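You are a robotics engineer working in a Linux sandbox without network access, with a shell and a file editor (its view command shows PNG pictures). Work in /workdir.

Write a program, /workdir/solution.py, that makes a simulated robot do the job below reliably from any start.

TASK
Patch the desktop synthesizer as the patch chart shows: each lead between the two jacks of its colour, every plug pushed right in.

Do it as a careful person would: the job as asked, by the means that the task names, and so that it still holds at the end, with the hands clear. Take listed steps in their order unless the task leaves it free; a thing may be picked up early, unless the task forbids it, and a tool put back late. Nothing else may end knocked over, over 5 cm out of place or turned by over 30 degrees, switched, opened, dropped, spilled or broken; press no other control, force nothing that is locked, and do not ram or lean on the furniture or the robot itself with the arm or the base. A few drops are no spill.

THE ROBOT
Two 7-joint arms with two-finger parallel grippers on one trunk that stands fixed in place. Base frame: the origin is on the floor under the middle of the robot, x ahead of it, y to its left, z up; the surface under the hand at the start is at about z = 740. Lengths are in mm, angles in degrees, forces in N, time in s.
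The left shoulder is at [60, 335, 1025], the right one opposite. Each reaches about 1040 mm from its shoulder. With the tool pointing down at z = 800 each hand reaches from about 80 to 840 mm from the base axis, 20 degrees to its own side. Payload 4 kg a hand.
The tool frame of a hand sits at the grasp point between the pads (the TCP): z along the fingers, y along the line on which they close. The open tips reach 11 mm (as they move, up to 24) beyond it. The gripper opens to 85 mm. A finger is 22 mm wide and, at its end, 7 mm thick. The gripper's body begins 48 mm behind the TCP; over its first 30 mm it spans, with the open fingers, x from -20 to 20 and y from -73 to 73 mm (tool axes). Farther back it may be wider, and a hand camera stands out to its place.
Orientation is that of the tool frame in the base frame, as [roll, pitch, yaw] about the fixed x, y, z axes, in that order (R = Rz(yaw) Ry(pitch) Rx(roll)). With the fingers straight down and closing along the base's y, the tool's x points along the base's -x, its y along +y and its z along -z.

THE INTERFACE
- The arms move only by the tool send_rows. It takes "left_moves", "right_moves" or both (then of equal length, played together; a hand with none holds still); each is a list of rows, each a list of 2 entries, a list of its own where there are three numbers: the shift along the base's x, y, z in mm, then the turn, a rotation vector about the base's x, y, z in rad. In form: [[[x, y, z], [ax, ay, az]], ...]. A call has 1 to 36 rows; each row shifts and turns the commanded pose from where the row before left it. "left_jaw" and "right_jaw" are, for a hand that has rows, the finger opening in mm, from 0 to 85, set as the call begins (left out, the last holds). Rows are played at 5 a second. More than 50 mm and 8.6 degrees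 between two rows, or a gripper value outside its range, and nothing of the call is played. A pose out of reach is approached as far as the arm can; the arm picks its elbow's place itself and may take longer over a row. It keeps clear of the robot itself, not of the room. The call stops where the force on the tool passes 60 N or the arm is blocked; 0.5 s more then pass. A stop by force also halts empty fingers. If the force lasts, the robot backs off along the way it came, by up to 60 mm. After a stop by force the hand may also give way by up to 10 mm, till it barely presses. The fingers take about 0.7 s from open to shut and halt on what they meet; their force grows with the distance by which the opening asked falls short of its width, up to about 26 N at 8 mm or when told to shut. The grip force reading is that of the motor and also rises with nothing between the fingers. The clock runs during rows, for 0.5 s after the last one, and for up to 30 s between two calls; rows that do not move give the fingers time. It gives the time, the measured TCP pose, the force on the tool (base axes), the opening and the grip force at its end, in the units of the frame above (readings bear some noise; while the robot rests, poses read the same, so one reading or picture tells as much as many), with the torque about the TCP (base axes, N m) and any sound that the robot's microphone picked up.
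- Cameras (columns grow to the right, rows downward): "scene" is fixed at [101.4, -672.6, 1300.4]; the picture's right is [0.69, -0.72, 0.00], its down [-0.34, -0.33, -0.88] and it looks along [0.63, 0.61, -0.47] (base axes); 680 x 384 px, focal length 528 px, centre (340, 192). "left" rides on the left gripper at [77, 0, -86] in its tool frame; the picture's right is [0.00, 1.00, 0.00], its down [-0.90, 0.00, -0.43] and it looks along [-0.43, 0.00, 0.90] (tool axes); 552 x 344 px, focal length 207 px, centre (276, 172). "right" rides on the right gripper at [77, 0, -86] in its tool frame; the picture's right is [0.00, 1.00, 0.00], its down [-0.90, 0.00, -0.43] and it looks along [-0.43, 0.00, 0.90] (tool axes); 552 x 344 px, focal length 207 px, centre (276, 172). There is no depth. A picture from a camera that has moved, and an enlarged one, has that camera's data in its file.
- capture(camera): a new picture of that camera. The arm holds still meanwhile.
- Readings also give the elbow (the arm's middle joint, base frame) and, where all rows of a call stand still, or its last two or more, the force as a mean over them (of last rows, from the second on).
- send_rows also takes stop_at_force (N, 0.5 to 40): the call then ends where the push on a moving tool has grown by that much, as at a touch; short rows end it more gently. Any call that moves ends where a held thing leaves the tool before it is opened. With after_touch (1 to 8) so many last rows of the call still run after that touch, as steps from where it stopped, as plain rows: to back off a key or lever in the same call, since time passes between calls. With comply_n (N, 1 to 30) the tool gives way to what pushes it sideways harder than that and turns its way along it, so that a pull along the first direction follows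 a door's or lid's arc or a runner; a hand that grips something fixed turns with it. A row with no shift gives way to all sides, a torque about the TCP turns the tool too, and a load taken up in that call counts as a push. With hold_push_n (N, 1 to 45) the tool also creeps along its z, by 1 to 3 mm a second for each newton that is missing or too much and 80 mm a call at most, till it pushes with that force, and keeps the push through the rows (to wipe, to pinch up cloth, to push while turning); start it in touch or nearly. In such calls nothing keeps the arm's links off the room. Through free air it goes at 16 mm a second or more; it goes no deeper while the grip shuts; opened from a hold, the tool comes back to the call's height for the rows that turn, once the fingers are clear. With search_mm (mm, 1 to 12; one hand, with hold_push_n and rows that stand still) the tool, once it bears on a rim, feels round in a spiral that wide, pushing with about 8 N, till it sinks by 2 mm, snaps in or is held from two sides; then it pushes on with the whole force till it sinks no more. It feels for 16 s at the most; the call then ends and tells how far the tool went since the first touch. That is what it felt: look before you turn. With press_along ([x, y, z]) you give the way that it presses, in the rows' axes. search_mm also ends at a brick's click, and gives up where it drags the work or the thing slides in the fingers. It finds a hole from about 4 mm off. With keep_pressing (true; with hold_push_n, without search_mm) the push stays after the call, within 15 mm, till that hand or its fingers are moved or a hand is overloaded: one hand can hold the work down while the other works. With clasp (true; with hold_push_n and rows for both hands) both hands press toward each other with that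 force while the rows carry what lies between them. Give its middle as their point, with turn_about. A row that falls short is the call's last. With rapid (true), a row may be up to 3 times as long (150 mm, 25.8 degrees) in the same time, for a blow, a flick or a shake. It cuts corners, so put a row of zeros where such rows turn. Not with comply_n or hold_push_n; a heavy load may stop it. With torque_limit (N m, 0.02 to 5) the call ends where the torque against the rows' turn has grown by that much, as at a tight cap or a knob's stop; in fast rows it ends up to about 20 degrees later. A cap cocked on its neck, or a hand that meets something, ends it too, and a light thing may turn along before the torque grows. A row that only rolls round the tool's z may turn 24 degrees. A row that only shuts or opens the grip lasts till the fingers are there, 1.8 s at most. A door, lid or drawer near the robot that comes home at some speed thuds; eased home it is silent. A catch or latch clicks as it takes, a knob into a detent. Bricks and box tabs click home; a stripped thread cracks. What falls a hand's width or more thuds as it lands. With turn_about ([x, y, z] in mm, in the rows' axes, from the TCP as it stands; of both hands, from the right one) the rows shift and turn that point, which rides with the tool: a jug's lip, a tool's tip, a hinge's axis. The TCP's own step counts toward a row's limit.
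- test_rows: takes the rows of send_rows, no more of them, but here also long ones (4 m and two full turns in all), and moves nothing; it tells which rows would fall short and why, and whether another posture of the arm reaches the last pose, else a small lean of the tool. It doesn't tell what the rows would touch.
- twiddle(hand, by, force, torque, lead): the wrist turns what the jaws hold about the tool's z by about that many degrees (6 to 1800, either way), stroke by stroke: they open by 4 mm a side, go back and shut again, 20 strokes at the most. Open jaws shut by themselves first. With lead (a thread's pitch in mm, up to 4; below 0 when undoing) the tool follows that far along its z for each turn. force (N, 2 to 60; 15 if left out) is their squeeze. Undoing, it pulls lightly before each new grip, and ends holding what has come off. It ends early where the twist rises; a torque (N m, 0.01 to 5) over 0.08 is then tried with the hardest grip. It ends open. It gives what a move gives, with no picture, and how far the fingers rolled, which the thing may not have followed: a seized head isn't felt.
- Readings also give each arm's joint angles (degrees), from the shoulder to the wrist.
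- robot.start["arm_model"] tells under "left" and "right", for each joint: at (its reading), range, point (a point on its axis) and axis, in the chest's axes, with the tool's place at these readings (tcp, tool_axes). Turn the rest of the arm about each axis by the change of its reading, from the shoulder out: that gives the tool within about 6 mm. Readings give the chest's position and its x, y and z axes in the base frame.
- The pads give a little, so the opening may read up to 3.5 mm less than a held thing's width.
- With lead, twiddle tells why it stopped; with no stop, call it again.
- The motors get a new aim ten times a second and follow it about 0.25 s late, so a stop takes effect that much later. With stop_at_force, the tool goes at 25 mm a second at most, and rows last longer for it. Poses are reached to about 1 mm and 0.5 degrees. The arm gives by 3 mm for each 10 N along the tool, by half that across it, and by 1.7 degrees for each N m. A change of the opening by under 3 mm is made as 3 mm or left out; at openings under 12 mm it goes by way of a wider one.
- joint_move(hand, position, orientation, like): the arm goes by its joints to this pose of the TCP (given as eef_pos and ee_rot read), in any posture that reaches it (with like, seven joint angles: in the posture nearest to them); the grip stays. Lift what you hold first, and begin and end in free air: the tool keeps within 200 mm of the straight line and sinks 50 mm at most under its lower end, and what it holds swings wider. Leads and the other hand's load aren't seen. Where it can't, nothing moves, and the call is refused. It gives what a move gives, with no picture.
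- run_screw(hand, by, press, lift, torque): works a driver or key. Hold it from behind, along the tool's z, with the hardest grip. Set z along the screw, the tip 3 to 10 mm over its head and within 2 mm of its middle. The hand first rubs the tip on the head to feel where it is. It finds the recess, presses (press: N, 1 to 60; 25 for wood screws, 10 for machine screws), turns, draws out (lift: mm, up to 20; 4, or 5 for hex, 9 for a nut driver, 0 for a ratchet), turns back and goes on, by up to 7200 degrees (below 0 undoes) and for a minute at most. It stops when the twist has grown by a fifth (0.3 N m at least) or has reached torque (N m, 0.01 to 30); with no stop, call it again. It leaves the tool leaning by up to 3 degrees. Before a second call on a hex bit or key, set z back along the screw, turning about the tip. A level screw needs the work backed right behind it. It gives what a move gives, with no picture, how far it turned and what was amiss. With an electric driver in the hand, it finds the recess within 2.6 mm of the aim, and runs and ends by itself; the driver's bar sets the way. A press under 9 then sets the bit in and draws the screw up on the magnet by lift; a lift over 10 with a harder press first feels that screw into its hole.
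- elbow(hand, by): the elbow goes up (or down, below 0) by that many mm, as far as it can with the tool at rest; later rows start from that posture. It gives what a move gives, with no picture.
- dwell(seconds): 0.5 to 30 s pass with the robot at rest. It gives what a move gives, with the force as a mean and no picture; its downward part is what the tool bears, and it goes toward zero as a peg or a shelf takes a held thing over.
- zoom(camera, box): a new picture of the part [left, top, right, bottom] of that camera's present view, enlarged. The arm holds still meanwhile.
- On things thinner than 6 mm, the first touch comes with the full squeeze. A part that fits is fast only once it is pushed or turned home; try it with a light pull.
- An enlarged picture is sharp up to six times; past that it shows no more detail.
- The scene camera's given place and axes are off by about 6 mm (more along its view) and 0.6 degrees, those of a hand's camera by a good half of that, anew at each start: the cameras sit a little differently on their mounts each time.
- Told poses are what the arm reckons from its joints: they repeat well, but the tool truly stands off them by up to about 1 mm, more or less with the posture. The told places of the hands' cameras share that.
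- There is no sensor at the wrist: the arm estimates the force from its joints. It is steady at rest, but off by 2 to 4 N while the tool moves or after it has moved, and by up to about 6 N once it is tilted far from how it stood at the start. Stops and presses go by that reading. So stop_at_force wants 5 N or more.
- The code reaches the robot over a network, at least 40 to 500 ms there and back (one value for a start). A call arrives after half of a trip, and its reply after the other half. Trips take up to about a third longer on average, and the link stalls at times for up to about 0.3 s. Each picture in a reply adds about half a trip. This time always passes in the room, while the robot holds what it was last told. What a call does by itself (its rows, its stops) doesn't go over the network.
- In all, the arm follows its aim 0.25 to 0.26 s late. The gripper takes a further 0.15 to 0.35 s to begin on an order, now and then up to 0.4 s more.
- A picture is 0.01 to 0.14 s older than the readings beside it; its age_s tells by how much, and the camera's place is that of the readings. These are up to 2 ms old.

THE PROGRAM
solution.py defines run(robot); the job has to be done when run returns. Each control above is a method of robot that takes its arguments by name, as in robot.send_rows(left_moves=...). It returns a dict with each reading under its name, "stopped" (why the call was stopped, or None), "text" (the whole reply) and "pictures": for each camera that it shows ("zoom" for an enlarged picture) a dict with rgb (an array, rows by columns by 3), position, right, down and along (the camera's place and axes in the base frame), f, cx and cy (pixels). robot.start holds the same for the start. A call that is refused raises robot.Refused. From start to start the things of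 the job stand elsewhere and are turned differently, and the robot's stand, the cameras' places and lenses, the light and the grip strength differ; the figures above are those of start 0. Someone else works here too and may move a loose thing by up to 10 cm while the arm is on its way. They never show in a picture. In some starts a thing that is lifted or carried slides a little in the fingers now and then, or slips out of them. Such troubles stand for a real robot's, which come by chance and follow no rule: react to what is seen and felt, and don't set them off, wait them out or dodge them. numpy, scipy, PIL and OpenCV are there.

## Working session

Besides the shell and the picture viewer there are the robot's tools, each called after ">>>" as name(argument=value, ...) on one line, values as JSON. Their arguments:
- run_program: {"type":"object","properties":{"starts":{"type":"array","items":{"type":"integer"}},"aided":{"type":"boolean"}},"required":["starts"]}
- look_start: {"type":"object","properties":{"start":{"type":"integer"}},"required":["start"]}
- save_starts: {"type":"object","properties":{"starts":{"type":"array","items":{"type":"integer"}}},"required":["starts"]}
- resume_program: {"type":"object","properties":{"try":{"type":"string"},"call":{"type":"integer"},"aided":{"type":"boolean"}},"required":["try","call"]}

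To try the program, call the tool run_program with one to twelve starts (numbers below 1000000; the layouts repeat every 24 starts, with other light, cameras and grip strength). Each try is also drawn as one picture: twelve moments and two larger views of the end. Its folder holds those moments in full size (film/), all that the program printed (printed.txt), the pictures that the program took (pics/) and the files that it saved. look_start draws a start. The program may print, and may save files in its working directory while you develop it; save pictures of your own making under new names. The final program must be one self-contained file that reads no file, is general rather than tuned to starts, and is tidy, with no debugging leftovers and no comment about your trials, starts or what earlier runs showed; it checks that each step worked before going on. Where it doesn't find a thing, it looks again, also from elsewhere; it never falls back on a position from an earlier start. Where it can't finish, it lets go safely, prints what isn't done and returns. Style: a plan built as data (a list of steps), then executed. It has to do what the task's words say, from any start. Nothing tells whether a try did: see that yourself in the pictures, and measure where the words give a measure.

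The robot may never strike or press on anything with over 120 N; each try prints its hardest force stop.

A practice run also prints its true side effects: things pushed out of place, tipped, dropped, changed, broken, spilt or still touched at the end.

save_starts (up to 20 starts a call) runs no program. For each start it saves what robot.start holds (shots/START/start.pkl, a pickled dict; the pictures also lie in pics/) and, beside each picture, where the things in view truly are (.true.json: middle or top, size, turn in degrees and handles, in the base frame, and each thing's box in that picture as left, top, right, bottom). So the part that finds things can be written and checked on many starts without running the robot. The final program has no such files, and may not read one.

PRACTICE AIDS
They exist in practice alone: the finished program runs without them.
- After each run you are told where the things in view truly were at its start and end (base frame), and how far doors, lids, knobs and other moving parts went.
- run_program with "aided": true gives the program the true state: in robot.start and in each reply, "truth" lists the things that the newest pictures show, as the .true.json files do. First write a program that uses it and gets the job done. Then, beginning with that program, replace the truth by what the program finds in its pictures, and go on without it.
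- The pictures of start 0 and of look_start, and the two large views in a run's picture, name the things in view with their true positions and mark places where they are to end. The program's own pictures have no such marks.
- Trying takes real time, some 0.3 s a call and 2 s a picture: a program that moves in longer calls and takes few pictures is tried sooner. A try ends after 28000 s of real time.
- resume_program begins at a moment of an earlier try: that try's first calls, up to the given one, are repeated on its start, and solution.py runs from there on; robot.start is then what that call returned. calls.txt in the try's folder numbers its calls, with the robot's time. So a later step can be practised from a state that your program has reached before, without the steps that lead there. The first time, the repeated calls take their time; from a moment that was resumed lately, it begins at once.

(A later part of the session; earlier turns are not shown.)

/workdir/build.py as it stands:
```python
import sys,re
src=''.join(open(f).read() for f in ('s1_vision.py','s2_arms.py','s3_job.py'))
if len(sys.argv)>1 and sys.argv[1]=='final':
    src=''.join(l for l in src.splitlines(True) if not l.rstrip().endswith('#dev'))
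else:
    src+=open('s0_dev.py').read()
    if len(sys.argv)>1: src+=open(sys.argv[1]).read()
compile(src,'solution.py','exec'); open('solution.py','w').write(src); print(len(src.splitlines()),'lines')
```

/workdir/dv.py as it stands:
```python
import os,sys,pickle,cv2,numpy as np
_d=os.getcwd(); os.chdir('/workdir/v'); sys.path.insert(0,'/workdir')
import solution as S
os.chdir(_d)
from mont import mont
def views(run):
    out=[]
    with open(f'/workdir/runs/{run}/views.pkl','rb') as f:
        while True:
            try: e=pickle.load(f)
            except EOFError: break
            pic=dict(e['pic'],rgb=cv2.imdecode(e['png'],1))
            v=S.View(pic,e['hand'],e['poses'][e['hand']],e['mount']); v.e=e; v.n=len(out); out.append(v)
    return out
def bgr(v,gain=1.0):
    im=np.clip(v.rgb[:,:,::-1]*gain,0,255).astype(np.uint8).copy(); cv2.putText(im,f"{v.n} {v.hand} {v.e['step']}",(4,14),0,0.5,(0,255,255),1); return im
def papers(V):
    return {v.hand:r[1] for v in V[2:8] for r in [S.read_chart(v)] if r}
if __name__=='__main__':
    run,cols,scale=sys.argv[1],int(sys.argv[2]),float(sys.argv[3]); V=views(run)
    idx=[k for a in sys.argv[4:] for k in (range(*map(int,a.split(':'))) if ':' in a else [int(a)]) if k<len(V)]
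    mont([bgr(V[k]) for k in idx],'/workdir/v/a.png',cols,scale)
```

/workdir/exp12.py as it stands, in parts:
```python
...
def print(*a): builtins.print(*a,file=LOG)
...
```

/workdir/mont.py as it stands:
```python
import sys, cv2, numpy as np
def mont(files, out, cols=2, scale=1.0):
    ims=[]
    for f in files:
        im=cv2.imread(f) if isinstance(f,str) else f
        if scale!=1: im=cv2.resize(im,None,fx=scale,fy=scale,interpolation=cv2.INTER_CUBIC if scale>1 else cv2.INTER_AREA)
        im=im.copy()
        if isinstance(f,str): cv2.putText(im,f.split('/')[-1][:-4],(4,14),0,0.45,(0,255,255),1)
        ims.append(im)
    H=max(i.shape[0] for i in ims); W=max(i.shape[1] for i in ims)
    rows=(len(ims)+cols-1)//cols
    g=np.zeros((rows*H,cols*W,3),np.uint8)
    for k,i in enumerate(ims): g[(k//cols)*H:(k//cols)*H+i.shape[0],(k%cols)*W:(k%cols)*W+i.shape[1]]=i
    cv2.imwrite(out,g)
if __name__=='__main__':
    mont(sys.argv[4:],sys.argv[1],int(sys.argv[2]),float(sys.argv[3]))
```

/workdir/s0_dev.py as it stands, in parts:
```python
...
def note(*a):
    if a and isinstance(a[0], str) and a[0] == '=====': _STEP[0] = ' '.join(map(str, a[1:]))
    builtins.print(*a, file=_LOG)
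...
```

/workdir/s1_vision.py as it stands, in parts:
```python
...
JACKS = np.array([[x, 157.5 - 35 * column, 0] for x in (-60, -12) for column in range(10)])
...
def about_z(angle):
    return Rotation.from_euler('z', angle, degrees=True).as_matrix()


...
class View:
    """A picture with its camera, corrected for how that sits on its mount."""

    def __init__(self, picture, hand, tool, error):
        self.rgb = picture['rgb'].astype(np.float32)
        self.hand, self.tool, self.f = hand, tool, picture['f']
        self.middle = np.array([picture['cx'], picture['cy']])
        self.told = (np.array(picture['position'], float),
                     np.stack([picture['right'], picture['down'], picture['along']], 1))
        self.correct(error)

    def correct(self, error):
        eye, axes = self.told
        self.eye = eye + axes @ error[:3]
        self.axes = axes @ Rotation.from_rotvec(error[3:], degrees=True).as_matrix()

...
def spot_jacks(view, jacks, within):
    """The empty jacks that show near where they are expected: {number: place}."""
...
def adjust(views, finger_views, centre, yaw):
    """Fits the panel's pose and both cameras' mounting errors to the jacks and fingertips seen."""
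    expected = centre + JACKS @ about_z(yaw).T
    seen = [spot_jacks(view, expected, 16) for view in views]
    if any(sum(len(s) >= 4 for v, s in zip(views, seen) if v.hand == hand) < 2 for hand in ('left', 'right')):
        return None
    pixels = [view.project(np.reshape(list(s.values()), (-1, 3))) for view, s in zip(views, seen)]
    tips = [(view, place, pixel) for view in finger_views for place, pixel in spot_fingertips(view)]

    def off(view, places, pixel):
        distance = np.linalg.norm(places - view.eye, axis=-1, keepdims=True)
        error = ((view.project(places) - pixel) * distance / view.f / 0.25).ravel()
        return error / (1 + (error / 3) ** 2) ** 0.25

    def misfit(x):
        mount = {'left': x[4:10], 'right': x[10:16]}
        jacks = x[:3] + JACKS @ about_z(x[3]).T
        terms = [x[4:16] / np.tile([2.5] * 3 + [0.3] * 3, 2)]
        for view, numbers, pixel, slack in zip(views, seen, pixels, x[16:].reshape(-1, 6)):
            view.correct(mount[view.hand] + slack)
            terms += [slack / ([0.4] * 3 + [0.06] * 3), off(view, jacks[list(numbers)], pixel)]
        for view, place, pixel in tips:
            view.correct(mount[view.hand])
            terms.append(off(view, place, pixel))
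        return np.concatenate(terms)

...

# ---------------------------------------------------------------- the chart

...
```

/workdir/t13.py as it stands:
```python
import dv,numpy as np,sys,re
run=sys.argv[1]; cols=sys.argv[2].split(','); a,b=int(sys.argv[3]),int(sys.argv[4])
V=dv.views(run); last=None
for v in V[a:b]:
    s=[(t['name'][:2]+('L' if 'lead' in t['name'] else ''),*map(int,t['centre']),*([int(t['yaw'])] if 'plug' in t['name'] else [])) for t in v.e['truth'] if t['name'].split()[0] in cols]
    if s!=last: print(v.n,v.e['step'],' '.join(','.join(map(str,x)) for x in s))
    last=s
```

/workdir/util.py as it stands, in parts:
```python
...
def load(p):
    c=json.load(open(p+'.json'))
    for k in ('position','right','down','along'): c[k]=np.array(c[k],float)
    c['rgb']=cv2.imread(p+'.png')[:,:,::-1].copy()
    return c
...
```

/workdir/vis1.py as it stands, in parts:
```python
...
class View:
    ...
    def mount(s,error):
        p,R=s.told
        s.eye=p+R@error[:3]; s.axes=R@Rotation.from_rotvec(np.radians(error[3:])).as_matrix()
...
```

>>> run_program(starts=[0,1,2,3,4,5,7,8,10,32], aided=true)

```text
start 0: the program ran to its end; ended at 272 s after 134 calls; force stops 0; side effects: patch red a on the floor; patch red b on the floor; patch blue a on the floor; patch blue b on the floor; patch yellow a on the floor; patch yellow b on the floor; picture: runs/025_start0/film.png
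truly, at the start (base frame, mm): red synth lead middle [660.0, -328.0, 756.0]; red patch plug middle [640.0, -220.0, 760.0], turned -178.0 degrees; red patch plug middle [678.0, -220.0, 760.0], turned 0.0 degrees; blue synth lead middle [730.0, 365.0, 756.0]; blue patch plug middle [712.0, 256.0, 760.0], turned 178.0 degrees; blue patch plug middle [750.0, 257.0, 760.0], turned 2.0 degrees; yellow synth lead middle [812.0, -327.0, 756.0]; yellow patch plug middle [792.0, -219.0, 760.0], turned -178.0 degrees; yellow patch plug middle [830.0, -219.0, 760.0], turned 0.0 degrees; green synth lead middle [578.0, 363.0, 756.0]; green patch plug middle [560.0, 255.0, 760.0], turned 178.0 degrees; green patch plug middle [598.0, 255.0, 760.0], turned 3.0 degrees; orange synth lead middle [806.0, 365.0, 756.0]; orange patch plug middle [788.0, 257.0, 760.0], turned 179.0 degrees; orange patch plug middle [826.0, 257.0, 760.0], turned 3.0 degrees; purple synth lead middle [736.0, -328.0, 756.0]
truly, at the end (base frame, mm): blue synth lead middle [375.0, 528.0, 13.0]; blue patch plug middle [274.0, 507.0, 11.0], turned 51.0 degrees; blue patch plug middle [487.0, 444.0, 6.0], turned -127.0 degrees; yellow synth lead middle [714.0, -57.0, 14.0]; green synth lead middle [390.0, 341.0, 13.0]; green patch plug middle [358.0, 236.0, 9.0], turned 107.0 degrees; green patch plug middle [525.0, 376.0, 6.0], turned -91.0 degrees; orange synth lead middle [405.0, 707.0, 9.0]; orange patch plug middle [305.0, 687.0, 6.0], turned 43.0 degrees; orange patch plug middle [509.0, 620.0, 6.0], turned -138.0 degrees; purple synth lead middle [-538.0, 181.0, 14.0]; pink synth lead middle [419.0, 409.0, 15.0]; pink patch plug middle [331.0, 482.0, 11.0], turned -21.0 degrees; pink patch plug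 middle [448.0, 264.0, 6.0], turned -179.0 degrees; desktop synthesizer middle [695.0, 18.0, 783.0], turned -89.0 degrees; synthesizer work board middle [695.0, 18.0, 747.0], turned -89.0 degrees
 real 534

start 1: the program ran to its end; ended at 301 s after 134 calls; force stops 0; side effects: patch red a on the floor; patch red b on the floor; patch blue a on the floor; patch blue b on the floor; patch yellow a on the floor; patch yellow b on the floor; picture: runs/025_start1/film.png
truly, at the start (base frame, mm): red synth lead middle [657.0, -328.0, 756.0]; red patch plug middle [638.0, -220.0, 760.0], turned -179.0 degrees; red patch plug middle [676.0, -220.0, 760.0], turned -1.0 degrees; blue synth lead middle [733.0, 365.0, 756.0]; blue patch plug middle [714.0, 257.0, 760.0], turned 178.0 degrees; blue patch plug middle [752.0, 257.0, 760.0], turned 1.0 degrees; yellow synth lead middle [809.0, -328.0, 756.0]; yellow patch plug middle [790.0, -220.0, 760.0], turned -179.0 degrees; yellow patch plug middle [828.0, -220.0, 760.0], turned -1.0 degrees; green synth lead middle [581.0, 365.0, 756.0]; green patch plug middle [562.0, 257.0, 760.0], turned 177.0 degrees; green patch plug middle [600.0, 257.0, 760.0], turned 2.0 degrees; orange synth lead middle [809.0, 365.0, 756.0]; orange patch plug middle [790.0, 257.0, 760.0], turned 178.0 degrees; orange patch plug middle [828.0, 257.0, 760.0], turned 2.0 degrees; purple synth lead middle [733.0, -328.0, 756.0]
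truly, at the end (base frame, mm): blue synth lead middle [446.0, 528.0, 20.0]; blue patch plug middle [417.0, 600.0, 6.0], turned -101.0 degrees; blue patch plug middle [370.0, 613.0, 7.0], turned -141.0 degrees; yellow synth lead middle [38.0, 228.0, 13.0]; green synth lead middle [376.0, 379.0, 15.0]; green patch plug middle [278.0, 389.0, 11.0], turned 23.0 degrees; green patch plug middle [428.0, 256.0, 6.0], turned -171.0 degrees; orange synth lead middle [417.0, 155.0, 15.0]; orange patch plug middle [396.0, 89.0, 11.0], turned 35.0 degrees; orange patch plug middle [324.0, 119.0, 6.0], turned 95.0 degrees; purple synth lead middle [431.0, -372.0, 19.0]; pink synth lead middle [394.0, 383.0, 6.0]; pink patch plug middle [273.0, 346.0, 6.0], turned 56.0 degrees; pink patch plug middle [539.0, 334.0, 6.0], turned -114.0 degrees; desktop synthesizer middle [695.0, 18.0, 783.0], turned -90.0 degrees; synthesizer work board middle [695.0, 18.0, 747.0], turned -90.0 degrees
 real 526

start 2: the program ran to its end; ended at 269 s after 134 calls; force stops 0; side effects: patch red a on the floor; patch red b on the floor; patch blue a on the floor; patch blue b on the floor; patch yellow a on the floor; patch yellow b on the floor; picture: runs/025_start2/film.png
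truly, at the start (base frame, mm): red synth lead middle [651.0, -215.0, 756.0]; red patch plug middle [635.0, -106.0, 760.0], turned 180.0 degrees; red patch plug middle [673.0, -107.0, 760.0], turned -2.0 degrees; blue synth lead middle [748.0, 475.0, 756.0]; blue patch plug middle [726.0, 368.0, 760.0], turned 176.0 degrees; blue patch plug middle [764.0, 367.0, 760.0], turned 0.0 degrees; yellow synth lead middle [803.0, -219.0, 756.0]; yellow patch plug middle [787.0, -110.0, 760.0], turned 180.0 degrees; yellow patch plug middle [825.0, -112.0, 760.0], turned -3.0 degrees; green synth lead middle [596.0, 480.0, 756.0]; green patch plug middle [574.0, 372.0, 760.0], turned 176.0 degrees; green patch plug middle [612.0, 371.0, 760.0], turned 1.0 degrees; orange synth lead middle [824.0, 473.0, 756.0]; orange patch plug middle [802.0, 365.0, 760.0], turned 177.0 degrees; orange patch plug middle [840.0, 364.0, 760.0], turned 0.0 degrees; purple synth lead middle [727.0, -217.0, 756.0]
truly, at the end (base frame, mm): red synth lead middle [456.0, -78.0, 6.0]; red patch plug middle [460.0, 26.0, 8.0], turned -150.0 degrees; red patch plug middle [506.0, 7.0, 6.0], turned -89.0 degrees; blue synth lead middle [314.0, 496.0, 5.0]; blue patch plug middle [428.0, 417.0, 7.0], turned 142.0 degrees; blue patch plug middle [217.0, 652.0, 6.0], turned 9.0 degrees; yellow synth lead middle [526.0, -34.0, 11.0]; yellow patch plug middle [480.0, -22.0, 10.0], turned -27.0 degrees; yellow patch plug middle [437.0, 29.0, 7.0], turned -129.0 degrees; green synth lead middle [363.0, 535.0, 10.0]; green patch plug middle [390.0, 399.0, 9.0], turned 71.0 degrees; green patch plug middle [432.0, 702.0, 9.0], turned -14.0 degrees; orange synth lead middle [744.0, 608.0, 6.0]; orange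 patch plug middle [636.0, 562.0, 6.0], turned 59.0 degrees; orange patch plug middle [872.0, 546.0, 6.0], turned -132.0 degrees; purple synth lead middle [684.0, -416.0, 14.0]
 real 550

start 3: the program ran to its end; ended at 263 s after 134 calls; force stops 0; side effects: patch red a on the floor; patch red b on the floor; patch blue a on the floor; patch blue b on the floor; patch yellow a on the floor; patch yellow b on the floor; picture: runs/025_start3/film.png
truly, at the start (base frame, mm): red synth lead middle [644.0, -259.0, 756.0]; red patch plug middle [626.0, -150.0, 760.0], turned -179.0 degrees; red patch plug middle [664.0, -150.0, 760.0], turned -1.0 degrees; blue synth lead middle [724.0, 434.0, 756.0]; blue patch plug middle [705.0, 325.0, 760.0], turned 177.0 degrees; blue patch plug middle [742.0, 325.0, 760.0], turned 1.0 degrees; yellow synth lead middle [796.0, -259.0, 756.0]; yellow patch plug middle [778.0, -151.0, 760.0], turned -179.0 degrees; yellow patch plug middle [816.0, -151.0, 760.0], turned -1.0 degrees; green synth lead middle [572.0, 434.0, 756.0]; green patch plug middle [553.0, 326.0, 760.0], turned 177.0 degrees; green patch plug middle [590.0, 326.0, 760.0], turned 2.0 degrees; orange synth lead middle [800.0, 433.0, 756.0]; orange patch plug middle [781.0, 325.0, 760.0], turned 178.0 degrees; orange patch plug middle [818.0, 325.0, 760.0], turned 2.0 degrees; purple synth lead middle [720.0, -259.0, 756.0]
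truly, at the end (base frame, mm): red synth lead middle [645.0, 66.0, 16.0]; red patch plug middle [560.0, 125.0, 7.0], turned -74.0 degrees; red patch plug middle [538.0, 31.0, 6.0], turned -89.0 degrees; blue synth lead middle [146.0, 348.0, 7.0]; blue patch plug middle [190.0, 201.0, 10.0], turned 111.0 degrees; blue patch plug middle [34.0, 472.0, 6.0], turned 76.0 degrees; yellow synth lead middle [574.0, 74.0, 12.0]; yellow patch plug middle [508.0, 28.0, 10.0], turned 5.0 degrees; yellow patch plug middle [478.0, 47.0, 7.0], turned -76.0 degrees; green synth lead middle [432.0, 352.0, 16.0]; green patch plug middle [432.0, 289.0, 7.0], turned 117.0 degrees; green patch plug middle [419.0, 235.0, 7.0], turned 174.0 degrees; orange synth lead middle [585.0, 411.0, 6.0]; orange patch plug middle [586.0, 264.0, 6.0], turned 72.0 degrees; orange patch plug middle [596.0, 597.0, 6.0], turned -8.0 degrees; purple synth lead middle [363.0, -333.0, 8.0]
 real 613

start 4: the program ran to its end; ended at 272 s after 134 calls; force stops 0; side effects: patch red a on the floor; patch red b on the floor; patch blue a on the floor; patch blue b on the floor; patch yellow a on the floor; patch yellow b on the floor; picture: runs/025_start4/film.png
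truly, at the start (base frame, mm): red synth lead middle [654.0, -218.0, 756.0]; red patch plug middle [636.0, -109.0, 760.0], turned -179.0 degrees; red patch plug middle [674.0, -110.0, 760.0], turned -1.0 degrees; blue synth lead middle [737.0, 474.0, 756.0]; blue patch plug middle [717.0, 366.0, 760.0], turned 177.0 degrees; blue patch plug middle [755.0, 366.0, 760.0], turned 1.0 degrees; yellow synth lead middle [806.0, -219.0, 756.0]; yellow patch plug middle [788.0, -111.0, 760.0], turned -179.0 degrees; yellow patch plug middle [826.0, -111.0, 760.0], turned -1.0 degrees; green synth lead middle [585.0, 476.0, 756.0]; green patch plug middle [565.0, 368.0, 760.0], turned 177.0 degrees; green patch plug middle [603.0, 367.0, 760.0], turned 2.0 degrees; orange synth lead middle [813.0, 473.0, 756.0]; orange patch plug middle [793.0, 365.0, 760.0], turned 178.0 degrees; orange patch plug middle [831.0, 365.0, 760.0], turned 1.0 degrees; purple synth lead middle [730.0, -218.0, 756.0]
truly, at the end (base frame, mm): red synth lead middle [414.0, -311.0, 9.0]; red patch plug middle [411.0, -226.0, 6.0], turned -130.0 degrees; red patch plug middle [450.0, -216.0, 6.0], turned 170.0 degrees; blue synth lead middle [495.0, 389.0, 6.0]; blue patch plug middle [349.0, 454.0, 6.0], turned -53.0 degrees; blue patch plug middle [658.0, 294.0, 6.0], turned -129.0 degrees; yellow synth lead middle [524.0, -329.0, 7.0]; yellow patch plug middle [610.0, -300.0, 9.0], turned 162.0 degrees; yellow patch plug middle [622.0, -320.0, 6.0], turned 110.0 degrees; green synth lead middle [459.0, 567.0, 5.0]; green patch plug middle [462.0, 416.0, 7.0], turned 63.0 degrees; green patch plug middle [415.0, 739.0, 6.0], turned 23.0 degrees; orange synth lead middle [376.0, 364.0, 4.0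]; orange patch plug middle [533.0, 339.0, 7.0], turned 121.0 degrees; orange patch plug middle [216.0, 305.0, 6.0], turned 119.0 degrees; purple synth lead middle [821.0, -479.0, 14.0]
 real 655

start 5: the program ran to its end; ended at 230 s after 110 calls; force stops 0; side effects: patch red a on the floor; patch red b on the floor; patch blue a on the floor; patch blue b on the floor; patch yellow a on the floor; patch yellow b on the floor; picture: runs/025_start5/film.png
truly, at the start (base frame, mm): red synth lead middle [648.0, -310.0, 756.0]; red patch plug middle [629.0, -202.0, 760.0], turned -179.0 degrees; red patch plug middle [667.0, -202.0, 760.0], turned -1.0 degrees; blue synth lead middle [724.0, 382.0, 756.0]; blue patch plug middle [705.0, 274.0, 760.0], turned 178.0 degrees; blue patch plug middle [743.0, 274.0, 760.0], turned 1.0 degrees; yellow synth lead middle [800.0, -310.0, 756.0]; yellow patch plug middle [781.0, -202.0, 760.0], turned -179.0 degrees; yellow patch plug middle [819.0, -202.0, 760.0], turned -1.0 degrees; green synth lead middle [572.0, 382.0, 756.0]; green patch plug middle [553.0, 274.0, 760.0], turned 177.0 degrees; green patch plug middle [591.0, 274.0, 760.0], turned 2.0 degrees; orange synth lead middle [800.0, 382.0, 756.0]; orange patch plug middle [781.0, 274.0, 760.0], turned 178.0 degrees; orange patch plug middle [819.0, 274.0, 760.0], turned 2.0 degrees; purple synth lead middle [724.0, -310.0, 756.0]
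truly, at the end (base frame, mm): blue synth lead middle [479.0, 515.0, 6.0]; blue patch plug middle [353.0, 571.0, 6.0], turned 15.0 degrees; blue patch plug middle [573.0, 385.0, 8.0], turned 122.0 degrees; yellow synth lead middle [295.0, -305.0, 7.0]; green synth lead middle [805.0, 299.0, 2.0]; green patch plug middle [626.0, 287.0, 10.0], turned -118.0 degrees; green patch plug middle [973.0, 236.0, 6.0], turned -110.0 degrees; orange synth lead middle [563.0, 347.0, 12.0]; orange patch plug middle [599.0, 251.0, 7.0], turned 138.0 degrees; orange patch plug middle [467.0, 261.0, 6.0], turned 148.0 degrees; purple synth lead middle [776.0, -280.0, 16.0]; pink synth lead middle [523.0, 476.0, 692.0]; pink patch plug middle [494.0, 470.0, 533.0], turned 70.0 degrees; pink patch plug middle [668.0, 484.0, 746.0], turned 96.0 degrees; purple towel middle [736.0, 573.0, 760.0], its own corners [[722.0, 488.0, 743.0], [660.0, 558.0, 745.0], [637.0, 708.0, 719.0], [913.0, 630.0, 748.0]], 35% lying open; desktop synthesizer middle [686.0, 36.0, 783.0], turned -90.0 degrees
 real 523

start 7: the program ran to its end; ended at 224 s after 110 calls; force stops 0; side effects: patch red a on the floor; patch red b on the floor; patch blue a on the floor; patch blue b on the floor; patch yellow a on the floor; patch yellow b on the floor; picture: runs/025_start7/film.png
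truly, at the start (base frame, mm): red synth lead middle [667.0, -307.0, 756.0]; red patch plug middle [647.0, -199.0, 760.0], turned -178.0 degrees; red patch plug middle [685.0, -198.0, 760.0], turned 0.0 degrees; blue synth lead middle [735.0, 387.0, 756.0]; blue patch plug middle [718.0, 278.0, 760.0], turned 178.0 degrees; blue patch plug middle [756.0, 279.0, 760.0], turned 2.0 degrees; yellow synth lead middle [819.0, -305.0, 756.0]; yellow patch plug middle [799.0, -197.0, 760.0], turned -178.0 degrees; yellow patch plug middle [837.0, -197.0, 760.0], turned 0.0 degrees; green synth lead middle [583.0, 385.0, 756.0]; green patch plug middle [566.0, 276.0, 760.0], turned 178.0 degrees; green patch plug middle [604.0, 277.0, 760.0], turned 3.0 degrees; orange synth lead middle [811.0, 387.0, 756.0]; orange patch plug middle [794.0, 279.0, 760.0], turned 179.0 degrees; orange patch plug middle [832.0, 279.0, 760.0], turned 3.0 degrees; purple synth lead middle [743.0, -306.0, 756.0]
truly, at the end (base frame, mm): red synth lead middle [442.0, -356.0, 15.0]; red patch plug middle [433.0, -284.0, 12.0], turned -115.0 degrees; red patch plug middle [434.0, -249.0, 7.0], turned -177.0 degrees; blue synth lead middle [386.0, 397.0, 8.0]; blue patch plug middle [294.0, 463.0, 6.0], turned -3.0 degrees; blue patch plug middle [409.0, 258.0, 6.0], turned 178.0 degrees; yellow synth lead middle [188.0, 197.0, 15.0]; green synth lead middle [1040.0, -355.0, 4.0]; green patch plug middle [862.0, -418.0, 6.0], turned -40.0 degrees; green patch plug middle [1192.0, -243.0, 6.0], turned 127.0 degrees; orange synth lead middle [441.0, 494.0, 10.0]; orange patch plug middle [340.0, 525.0, 6.0], turned 14.0 degrees; orange patch plug middle [508.0, 372.0, 6.0], turned -157.0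 degrees; purple synth lead middle [588.0, -231.0, 15.0]; white patch plug middle [472.0, -249.0, 7.0], turned -17.0 degrees; pink synth lead middle [511.0, 483.0, 686.0]
 real 498

start 8: the program ran to its end; ended at 229 s after 99 calls; force stops 0; side effects: patch red a on the floor; patch red b on the floor; patch yellow a on the floor; patch yellow b on the floor; patch green a on the floor; patch green b on the floor; picture: runs/025_start8/film.png
truly, at the start (base frame, mm): red synth lead middle [648.0, -126.0, 756.0]; red patch plug middle [634.0, -17.0, 760.0], turned 179.0 degrees; red patch plug middle [672.0, -18.0, 760.0], turned -3.0 degrees; blue synth lead middle [755.0, 563.0, 756.0]; blue patch plug middle [731.0, 455.0, 760.0], turned 175.0 degrees; blue patch plug middle [769.0, 454.0, 760.0], turned -1.0 degrees; yellow synth lead middle [800.0, -132.0, 756.0]; yellow patch plug middle [786.0, -24.0, 760.0], turned 179.0 degrees; yellow patch plug middle [824.0, -25.0, 760.0], turned -3.0 degrees; green synth lead middle [603.0, 569.0, 756.0]; green patch plug middle [579.0, 462.0, 760.0], turned 175.0 degrees; green patch plug middle [617.0, 460.0, 760.0], turned 0.0 degrees; orange synth lead middle [831.0, 559.0, 756.0]; orange patch plug middle [807.0, 452.0, 760.0], turned 176.0 degrees; orange patch plug middle [845.0, 450.0, 760.0], turned -1.0 degrees; purple synth lead middle [724.0, -129.0, 756.0]
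truly, at the end (base frame, mm): red synth lead middle [492.0, -298.0, 9.0]; red patch plug middle [554.0, -242.0, 7.0], turned -96.0 degrees; red patch plug middle [529.0, -200.0, 6.0], turned -32.0 degrees; blue synth lead middle [731.0, 508.0, 764.0]; blue patch plug middle [845.0, 359.0, 764.0], turned 89.0 degrees; blue patch plug middle [652.0, 677.0, 749.0], turned -4.0 degrees; yellow synth lead middle [219.0, 106.0, 14.0]; yellow patch plug middle [163.0, 32.0, 6.0], turned 24.0 degrees; yellow patch plug middle [190.0, 12.0, 6.0], turned -36.0 degrees; green synth lead middle [150.0, 289.0, 3.0]; green patch plug middle [280.0, 152.0, 6.0], turned 45.0 degrees; green patch plug middle [62.0, 455.0, 6.0], turned 22.0 degrees; orange synth lead middle [455.0, 346.0, 13.0]; orange patch plug middle [472.0, 411.0, 6.0], turned -68.0 degrees; orange patch plug middle [411.0, 444.0, 6.0], turned 8.0 degrees; purple synth lead middle [357.0, -238.0, 8.0]
 real 999

start 10: the program ran to its end; ended at 295 s after 135 calls; force stops 0; side effects: patch red a on the floor; patch red b on the floor; patch blue a on the floor; patch blue b on the floor; patch yellow a on the floor; patch yellow b on the floor; picture: runs/025_start10/film.png
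truly, at the start (base frame, mm): red synth lead middle [658.0, -226.0, 756.0]; red patch plug middle [638.0, -118.0, 760.0], turned -178.0 degrees; red patch plug middle [676.0, -118.0, 760.0], turned 0.0 degrees; blue synth lead middle [726.0, 467.0, 756.0]; blue patch plug middle [709.0, 359.0, 760.0], turned 178.0 degrees; blue patch plug middle [747.0, 359.0, 760.0], turned 2.0 degrees; yellow synth lead middle [810.0, -224.0, 756.0]; yellow patch plug middle [790.0, -116.0, 760.0], turned -178.0 degrees; yellow patch plug middle [828.0, -116.0, 760.0], turned 0.0 degrees; green synth lead middle [574.0, 465.0, 756.0]; green patch plug middle [557.0, 357.0, 760.0], turned 178.0 degrees; green patch plug middle [595.0, 357.0, 760.0], turned 3.0 degrees; orange synth lead middle [802.0, 468.0, 756.0]; orange patch plug middle [785.0, 360.0, 760.0], turned 179.0 degrees; orange patch plug middle [823.0, 360.0, 760.0], turned 3.0 degrees; purple synth lead middle [734.0, -225.0, 756.0]
truly, at the end (base frame, mm): red synth lead middle [802.0, -10.0, 11.0]; red patch plug middle [798.0, 137.0, 6.0], turned -114.0 degrees; red patch plug middle [680.0, -135.0, 9.0], turned 77.0 degrees; blue synth lead middle [447.0, 471.0, 6.0]; blue patch plug middle [309.0, 551.0, 8.0], turned -53.0 degrees; blue patch plug middle [572.0, 347.0, 6.0], turned -160.0 degrees; yellow synth lead middle [315.0, -292.0, 7.0]; yellow patch plug middle [269.0, -203.0, 8.0], turned -108.0 degrees; yellow patch plug middle [302.0, -196.0, 6.0], turned -155.0 degrees; green synth lead middle [377.0, 521.0, 6.0]; green patch plug middle [392.0, 381.0, 8.0], turned 63.0 degrees; green patch plug middle [275.0, 643.0, 6.0], turned 53.0 degrees; orange synth lead middle [445.0, 506.0, 6.0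]; orange patch plug middle [515.0, 384.0, 8.0], turned 148.0 degrees; orange patch plug middle [441.0, 670.0, 6.0], turned 175.0 degrees; purple synth lead middle [824.0, 73.0, 19.0]
 real 672

start 32: the program ran to its end; ended at 298 s after 135 calls; force stops 0; side effects: patch red a on the floor; patch red b on the floor; patch blue a on the floor; patch blue b on the floor; patch yellow a on the floor; patch yellow b on the floor; picture: runs/025_start32/film.png
truly, at the start (base frame, mm): red synth lead middle [648.0, -126.0, 756.0]; red patch plug middle [634.0, -17.0, 760.0], turned 179.0 degrees; red patch plug middle [672.0, -18.0, 760.0], turned -3.0 degrees; blue synth lead middle [755.0, 563.0, 756.0]; blue patch plug middle [731.0, 455.0, 760.0], turned 175.0 degrees; blue patch plug middle [769.0, 454.0, 760.0], turned -1.0 degrees; yellow synth lead middle [800.0, -132.0, 756.0]; yellow patch plug middle [786.0, -24.0, 760.0], turned 179.0 degrees; yellow patch plug middle [824.0, -25.0, 760.0], turned -3.0 degrees; green synth lead middle [603.0, 569.0, 756.0]; green patch plug middle [579.0, 462.0, 760.0], turned 175.0 degrees; green patch plug middle [617.0, 460.0, 760.0], turned 0.0 degrees; orange synth lead middle [831.0, 559.0, 756.0]; orange patch plug middle [807.0, 452.0, 760.0], turned 176.0 degrees; orange patch plug middle [845.0, 450.0, 760.0], turned -1.0 degrees; purple synth lead middle [724.0, -129.0, 756.0]
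truly, at the end (base frame, mm): red synth lead middle [43.0, 96.0, 4.0]; red patch plug middle [36.0, 194.0, 6.0], turned -143.0 degrees; red patch plug middle [55.0, 195.0, 7.0], turned -68.0 degrees; blue synth lead middle [689.0, 607.0, 6.0]; blue patch plug middle [708.0, 430.0, 6.0], turned 25.0 degrees; blue patch plug middle [600.0, 766.0, 6.0], turned 37.0 degrees; yellow synth lead middle [686.0, -266.0, 14.0]; yellow patch plug middle [679.0, -183.0, 7.0], turned -109.0 degrees; yellow patch plug middle [630.0, -172.0, 6.0], turned -166.0 degrees; green synth lead middle [399.0, 318.0, 6.0]; green patch plug middle [260.0, 329.0, 6.0], turned 58.0 degrees; green patch plug middle [470.0, 187.0, 6.0], turned -166.0 degrees; orange synth lead middle [484.0, 478.0, 3.0]; orange patch plug middle [480.0, 612.0, 6.0], turned -55.0 degrees; orange patch plug middle [430.0, 323.0, 6.0], turned -17.0 degrees; purple synth lead middle [113.0, -199.0, 8.0]
 real 659
```

```bash
cd /workdir; for d in runs/025_*; do echo -n "$d: "; grep -h ">>" $d/log.txt | sed 's/>> //; s/turn /t/; s/moved /m/; s/swing /s/; s/w 1[012] //' | tr '\n' '|'; echo; done
```

```text
runs/025_start0: yel 140 1 1 t12 m0 s9|ora 140 1 1 t12 m1 s10|pur 140 1 1 t0 m0 s|blu 140 1 1 t0 m0 s4|red 140 1 1 t0 m0 s10|pin 140 1 1 t0 m1 s|whi 140 1 1 t0 m0 s|gre 140 1 1 t0 m1 s3|
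runs/025_start1: yel 90 1 1 t9 m1 s3|ora 90 1 1 t12 m1 s9|pur 90 1 1 t0 m1 s|blu 90 1 1 t0 m1 s3|red 90 1 1 t0 m1 s1|pin 90 1 1 t0 m2 s|whi 90 1 1 t0 m2 s|gre 90 1 1 t0 m1 s0|
runs/025_start10: yel 49 1 1 t6 m1 s0|ora 49 1 1 t18 m1 s3|pur 49 1 1 t0 m0 s|blu 49 1 1 t0 m1 s6|red 49 1 1 t0 m0 s13|pin 49 1 1 t0 m0 s|whi 49 1 1 t0 m1 s|gre 49 1 1 t0 m1 s2|
runs/025_start2: yel 49 1 1 t3 m0 s99|ora 49 1 1 t24 m1 s13|pur 49 1 1 t0 m1 s|blu 49 1 1 t9 m1 s13|red 49 1 1 t0 m0 s4|pin 49 1 1 t0 m0 s|whi 49 1 1 t0 m1 s|gre 49 1 1 t0 m1 s4|
runs/025_start3: yel 140 1 1 t3 m1 s7|ora 140 1 1 t15 m1 s6|pur 140 1 1 t0 m1 s|blu 140 1 1 t0 m0 s11|red 140 1 1 t0 m0 s2|pin 140 1 1 t0 m1 s|whi 140 1 1 t0 m0 s|gre 140 1 1 t0 m1 s13|
runs/025_start32: yel 49 1 1 t3 m1 s94|ora 49 1 1 t33 m1 s0|pur 49 1 1 t0 m1 s|blu 49 1 1 t21 m1 s1|red 49 1 1 t0 m1 s2|pin 49 1 0 t6 m1 s|whi 49 1 1 t0 m1 s|gre 49 1 0 t0 m1 s2|
runs/025_start4: yel 140 1 1 t6 m1 s16|ora 140 1 1 t21 m1 s13|pur 140 1 1 t0 m0 s|blu 140 1 1 t3 m1 s0|red 140 1 1 t0 m1 s4|pin 140 1 1 t0 m0 s|whi 140 1 1 t0 m1 s|gre 140 1 1 t0 m1 s4|
runs/025_start5: yel 49 1 1 t6 m0 s8|ora 49 1 1 t12 m1 s0|pur 49 1 1 t0 m0 s|blu 49 1 1 t0 m0 s8|red 49 1 1 t0 m0 s11|pink LOST|whi 49 1 1 t0 m1 s|green LOST|
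runs/025_start7: yel 49 1 1 t12 m0 s22|ora 49 1 1 t15 m1 s0|pur 49 1 1 t0 m1 s|blu 49 1 1 t0 m1 s0|red 49 1 1 t0 m1 s6|pink LOST|whi 49 1 1 t0 m0 s|green LOST|
runs/025_start8: yel 90 1 1 t3 m0 s2|ora 90 1 1 t33 m0 s87|pur 90 1 1 t0 m0 s|blue LOST|red 90 1 1 t0 m0 s5|pink LOST|whi 90 1 1 t0 m0 s|green LOST|
```

```bash
cd /workdir; for r in 025_start5 025_start7; do python3 t13.py $r pink,green,blue 0 40 | cut -c1-200; grep -v "^call\|=====" runs/$r/log.txt | awk '/>> ora/,/pink LOST/' | cut -c1-110 | sed 's/ F \[.*//' ; done; ls runs/025_start5/film
```

```text
0 find_synth blL,724,382,756 bl,705,274,760,178 bl,743,274,760,1 grL,572,382,756 gr,553,274,760,177 gr,591,274,760,2
15 find_leads blL,724,382,756 bl,705,274,760,179 bl,743,274,760,1 grL,572,382,756 gr,554,274,760,179 gr,591,274,760,1
18 find_leads blL,407,396,5 bl,280,341,6,61 bl,571,387,7,-163 grL,660,148,6 gr,562,307,7,-138 gr,724,-27,7,-167
19 find_leads blL,410,483,7 bl,273,545,9,-8 bl,550,375,6,87 grL,803,302,3 gr,620,302,9,-84 gr,974,236,6,-109
20 find_leads blL,410,483,7 bl,273,545,9,-8 bl,550,375,6,87 grL,803,301,3 gr,621,298,9,-88 gr,973,236,6,-109
21 find_leads blL,479,515,7 bl,353,571,6,15 bl,573,385,8,122 grL,805,299,2 gr,626,287,10,-118 gr,973,236,6,-110
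>> ora 49 1 1 w 12 turn 12 moved 1 swing 0
   t 93.8 l [380.1, 300.2, 1199.9] [179.9, 35.0, 149.7]
   t 95.2 l [380.3, 300.0, 1200.0] [179.9, 35.0, 149.7]
   !! None ['heard: thud, thud']
   t 97.5 l [540.5, 291.2, 1020.4] [179.9, 24.9, -179.9]
   t 103.5 r [704.1, -265.2, 824.2] [-180.0, -55.2, 90.0]
  pic 16 right real 171
   t 106.3 r [704.7, -220.5, 777.1] [-180.0, -55.1, 89.9]
   t 109.8 r [675.1, -147.7, 1197.7] [-179.7, -54.7, 90.2]
   t 115.0 r [503.8, -104.7, 1217.2] [-179.8, 34.8, -142.0]
>> pur 49 1 1 w 12 turn 0 moved 0 swing 
   t 123.9 r [379.8, -299.3, 1199.5] [180.0, 35.3, -149.9]
   t 125.8 r [379.8, -299.2, 1199.4] [180.0, 35.2, -149.8]
   !! None ['heard: thud, thud']
   t 128.3 r [540.5, -247.7, 1021.3] [179.9, 25.0, -180.0]
   t 134.3 l [704.8, 339.4, 823.4] [-180.0, -54.9, -89.9]
  pic 17 left real 230
   t 137.0 l [704.7, 294.8, 777.2] [-180.0, -54.9, -89.8]
   t 140.5 l [666.9, 217.1, 1197.5] [-179.8, -55.0, -89.7]
   t 146.0 l [504.1, 175.2, 1216.1] [179.8, 34.9, 142.1]
   !! None ['heard: thud, thud']
>> blu 49 1 1 w 12 turn 0 moved 0 swing 8
   t 155.7 l [380.1, 299.8, 1200.1] [-180.0, 35.0, 149.7]
   t 157.3 l [380.7, 299.2, 1200.1] [-180.0, 35.0, 149.7]
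   !! None ['heard: thud, thud, thud']
   t 160.2 l [539.1, 291.5, 1021.3] [179.7, 25.2, 179.8]
   t 166.1 r [628.4, -265.5, 823.9] [-179.6, -55.2, 90.3]
  pic 18 right real 342
   t 168.8 r [628.4, -220.6, 777.7] [179.8, -54.9, 89.9]
   t 171.9 r [628.7, -151.5, 1198.6] [-179.7, -54.7, 89.1]
   t 177.4 r [503.6, -104.7, 1215.0] [-179.6, 34.9, -141.6]
>> red 49 1 1 w 12 turn 0 moved 0 swing 11
   t 186.3 r [380.2, -299.5, 1200.0] [179.7, 34.8, -150.2]
   t 187.8 r [380.1, -299.5, 1199.8] [-179.8, 34.9, -149.9]
   !! None ['heard: thud, thud, thud, thud']
   t 190.1 r [540.2, -248.3, 1020.3] [-179.9, 25.0, 179.9]
   t 196.0 l [629.0, 338.8, 824.1] [179.6, -55.5, -89.1]
  pic 19 left real 424
>> pink LOST
0 find_synth blL,735,387,756 bl,718,278,760,178 bl,756,279,760,2 grL,583,385,756 gr,566,276,760,178 gr,604,277,760,3
15 find_leads blL,735,387,756 bl,718,278,760,180 bl,756,279,760,1 grL,583,385,756 gr,566,276,760,180 gr,604,277,760,2
18 find_leads blL,372,384,16 bl,284,412,9,6 bl,410,258,6,-176 grL,873,-94,5 gr,720,-209,6,-50 gr,997,51,6,-44
19 find_leads blL,386,397,8 bl,294,463,6,-3 bl,409,258,6,178 grL,1040,-355,4 gr,862,-418,6,-40 gr,1192,-243,6,127
>> ora 49 1 1 w 12 turn 15 moved 1 swing 0
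   t 90.4 l [380.1, 301.0, 1199.4] [-179.8, 34.8, 149.8]
   t 92.2 l [379.3, 300.1, 1199.5] [179.7, 35.0, 149.8]
   !! None ['heard: thud, thud']
   t 94.4 l [541.4, 294.6, 1019.5] [-179.8, 24.9, -179.9]
   t 100.4 r [722.9, -260.8, 822.4] [-179.8, -55.0, 90.1]
  pic 16 right real 181
   t 103.0 r [723.0, -215.4, 776.4] [-179.7, -55.1, 90.1]
   t 106.5 r [675.9, -142.1, 1195.6] [-179.8, -54.8, 90.5]
   t 111.7 r [519.3, -99.3, 1215.4] [-179.9, 34.6, -141.9]
>> pur 49 1 1 w 12 turn 0 moved 1 swing 
   t 120.5 r [380.4, -300.4, 1200.1] [-180.0, 35.2, -149.6]
   t 122.3 r [380.4, -300.2, 1200.0] [-180.0, 35.1, -150.0]
   !! None ['heard: thud, thud']
   t 124.7 r [539.8, -245.1, 1019.5] [180.0, 25.0, -179.7]
   t 130.7 l [717.2, 343.2, 821.8] [-179.9, -55.3, -88.9]
  pic 17 left real 248
   t 133.3 l [718.2, 298.1, 776.5] [180.0, -54.8, -89.2]
   t 136.9 l [670.0, 216.4, 1195.4] [-179.9, -54.8, -88.9]
   t 142.2 l [520.4, 180.9, 1215.0] [179.9, 34.7, 142.3]
   !! None ['heard: thud, thud']
>> blu 49 1 1 w 12 turn 0 moved 1 swing 0
   t 150.6 l [379.4, 300.6, 1200.0] [-179.8, 35.1, 150.0]
   t 152.4 l [379.4, 300.0, 1199.7] [-179.9, 35.0, 149.9]
   !! None ['heard: thud, thud']
   t 154.6 l [540.1, 294.4, 1019.5] [-179.9, 25.2, -180.0]
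   t 160.5 r [649.2, -262.4, 822.9] [-180.0, -55.0, 90.1]
  pic 18 right real 369
   t 163.1 r [646.2, -217.3, 776.3] [180.0, -55.0, 89.1]
   t 166.7 r [648.1, -148.1, 1196.2] [-179.6, -54.8, 88.6]
   t 172.0 r [520.1, -98.2, 1214.2] [-179.7, 34.8, -141.7]
>> red 49 1 1 w 12 turn 0 moved 1 swing 6
   t 180.8 r [379.7, -300.6, 1200.0] [-179.9, 35.0, -149.8]
   t 182.6 r [379.9, -300.3, 1199.9] [-179.9, 35.0, -149.8]
   !! None ['heard: thud, thud']
   t 184.9 r [539.5, -245.3, 1020.0] [-180.0, 25.1, -179.8]
   t 190.8 l [642.2, 341.3, 822.8] [-179.9, -55.3, -90.2]
  pic 19 left real 429
>> pink LOST
00_0s.png
01_19s.png
02_36s.png
03_54s.png
04_73s.png
05_85s.png
06_103s.png
07_119s.png
08_146s.png
09_177s.png
10_202s.png
11_230s.png
```

```bash
cd /workdir; python3 - <<'E'
s=open('s1_vision.py').read()
s=s.replace('''    """A picture with its camera, corrected for how that sits on its mount."""
''','''    """A picture with its camera, corrected by an error: shift and turn on its mount, shift of its hand."""
''')
s=s.replace('''        self.eye = eye + axes @ error[:3]
        self.axes = axes @ Rotation.from_rotvec(error[3:], degrees=True).as_matrix()''','''        self.eye = eye + axes @ error[:3] + error[6:]
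        self.axes = axes @ Rotation.from_rotvec(error[3:6], degrees=True).as_matrix()''')
a,b=s.index("    def misfit(x):"),s.index("# ---------------------------------------------------------------- the chart")
s=s[:a]+'''    def errors(x):
        return {'left': x[4:13], 'right': x[13:22]}

    def misfit(x):
        error = errors(x)
        jacks = x[:3] + JACKS @ about_z(x[3]).T
        terms = [own / np.repeat([2.5, 0.3, 0.8], 3) for own in error.values()]
        for view, numbers, pixel, slack in zip(views, seen, pixels, x[22:].reshape(-1, 6)):
            view.correct(error[view.hand] + np.r_[0, 0, 0, slack])
            terms += [slack / np.repeat([0.05, 0.25], 3), off(view, jacks[list(numbers)], pixel)]
        for view, place, pixel in tips:
            view.correct(error[view.hand])
            terms.append(off(view, place + error[view.hand][6:], pixel))
        return np.concatenate(terms)

    x = least_squares(misfit, np.r_[centre, yaw, np.zeros(18 + 6 * len(views))]).x
    note('adjust', [len(s) for s in seen], len(tips), misfit(x)[-8:], x[:22], misfit(x).std())  #dev
    return (x[:3], x[3], errors(x)) if misfit(x).std() < 1.2 else None


'''+s[b:]
s=s.replace('''"""Fits the panel's pose and both cameras' mounting errors to the jacks and fingertips seen."""''','''"""Fits the panel's pose and the errors of both cameras to the jacks and fingertips seen."""''')
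open('s1_vision.py','w').write(s)
s=open('dv.py').read()
s=s.replace("e['poses'][e['hand']],e['mount'])","e['poses'][e['hand']],np.r_[e['mount'],0,0,0][:9])")
open('dv.py','w').write(s)
E
python3 build.py
cat > t19.py <<'E'
import dv,numpy as np,sys,re,pickle
S=dv.S
np.set_printoptions(precision=1,suppress=True,linewidth=200)
for run in sys.argv[1:]:
    V=dv.views(run)
    with open(f'runs/{run}/states.pkl','rb') as f:
        for _ in range(6): n,s,m,l,p=pickle.load(f)
    M=[v for v in V if v.e['step'].startswith('measure')][-8:]
    c,yaw,err=S.adjust(M[:6],M[6:],s['centre'],s['yaw'])
    J=c+S.JACKS@S.about_z(yaw).T
    out={'left':[],'right':[]}
    for v in V[:88]:
        if v.e['step'].startswith('plug_in'):
            v.correct(err[v.hand]); f=S.spot_jacks(v,J,6)
            if len(f)>1: out[v.hand].append(np.median([p-J[k] for k,p in f.items()],0)[:2])
    print(run,c-s['centre'],'off',err['left'][6:],*[(h[0],np.mean(o,0),np.std(o,0)) for h,o in out.items()])
    pickle.dump((c,yaw,err),open(f'v/cal_{run}.pkl','wb'))
E
python3 t19.py 017_start10 017_start0 017_start42 017_start27 017_start77 017_start95 017_start61 | sed 's/array//g'
```

```text
884 lines
017_start10 [ 0.  -0.2 -0. ] off [ 0.4 -0.3  0.8] ('l', ([-0.2, -0.4]), ([0.2, 0.1])) ('r', ([0.5, 0. ]), ([0.2, 0.2]))
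017_start0 [-0.  0.  0.] off [-0.5 -0.1 -0.4] ('l', ([-0.3,  0.7]), ([0.2, 0.2])) ('r', ([0.1, 0.1]), ([0.2, 0.2]))
017_start42 [ 0.3  0.  -0.5] off [ 0.   1.  -0.3] ('l', ([ 0.2, -0.5]), ([0.2, 0.2])) ('r', ([-0. ,  0.5]), ([0.3, 0.3]))
017_start27 [-0.3  0.1  0.5] off [ 0.  -0.9 -0.4] ('l', ([0.3, 0.1]), ([0.2, 0.2])) ('r', ([ 0.1, -0.5]), ([0.5, 0.3]))
017_start77 [ 0.   0.  -0.2] off [-0.   0.7 -0.2] ('l', ([ 1.4, -0.4]), ([0.2, 0.2])) ('r', ([0.1, 0.4]), ([0.6, 0.2]))
017_start95 [-0.5 -0.1  0.7] off [ 0.2 -1.5  0.1] ('l', ([0.5, 0.2]), ([0.1, 0.1])) ('r', ([ 0.1, -0.5]), ([0.2, 0.2]))
017_start61 [-0.  -0.1 -0. ] off [-0.1  0.1  0.4] ('l', ([-0.2, -0.2]), ([0.4, 0.3])) ('r', ([-0.1, -0. ]), ([0.1, 0.1]))
```

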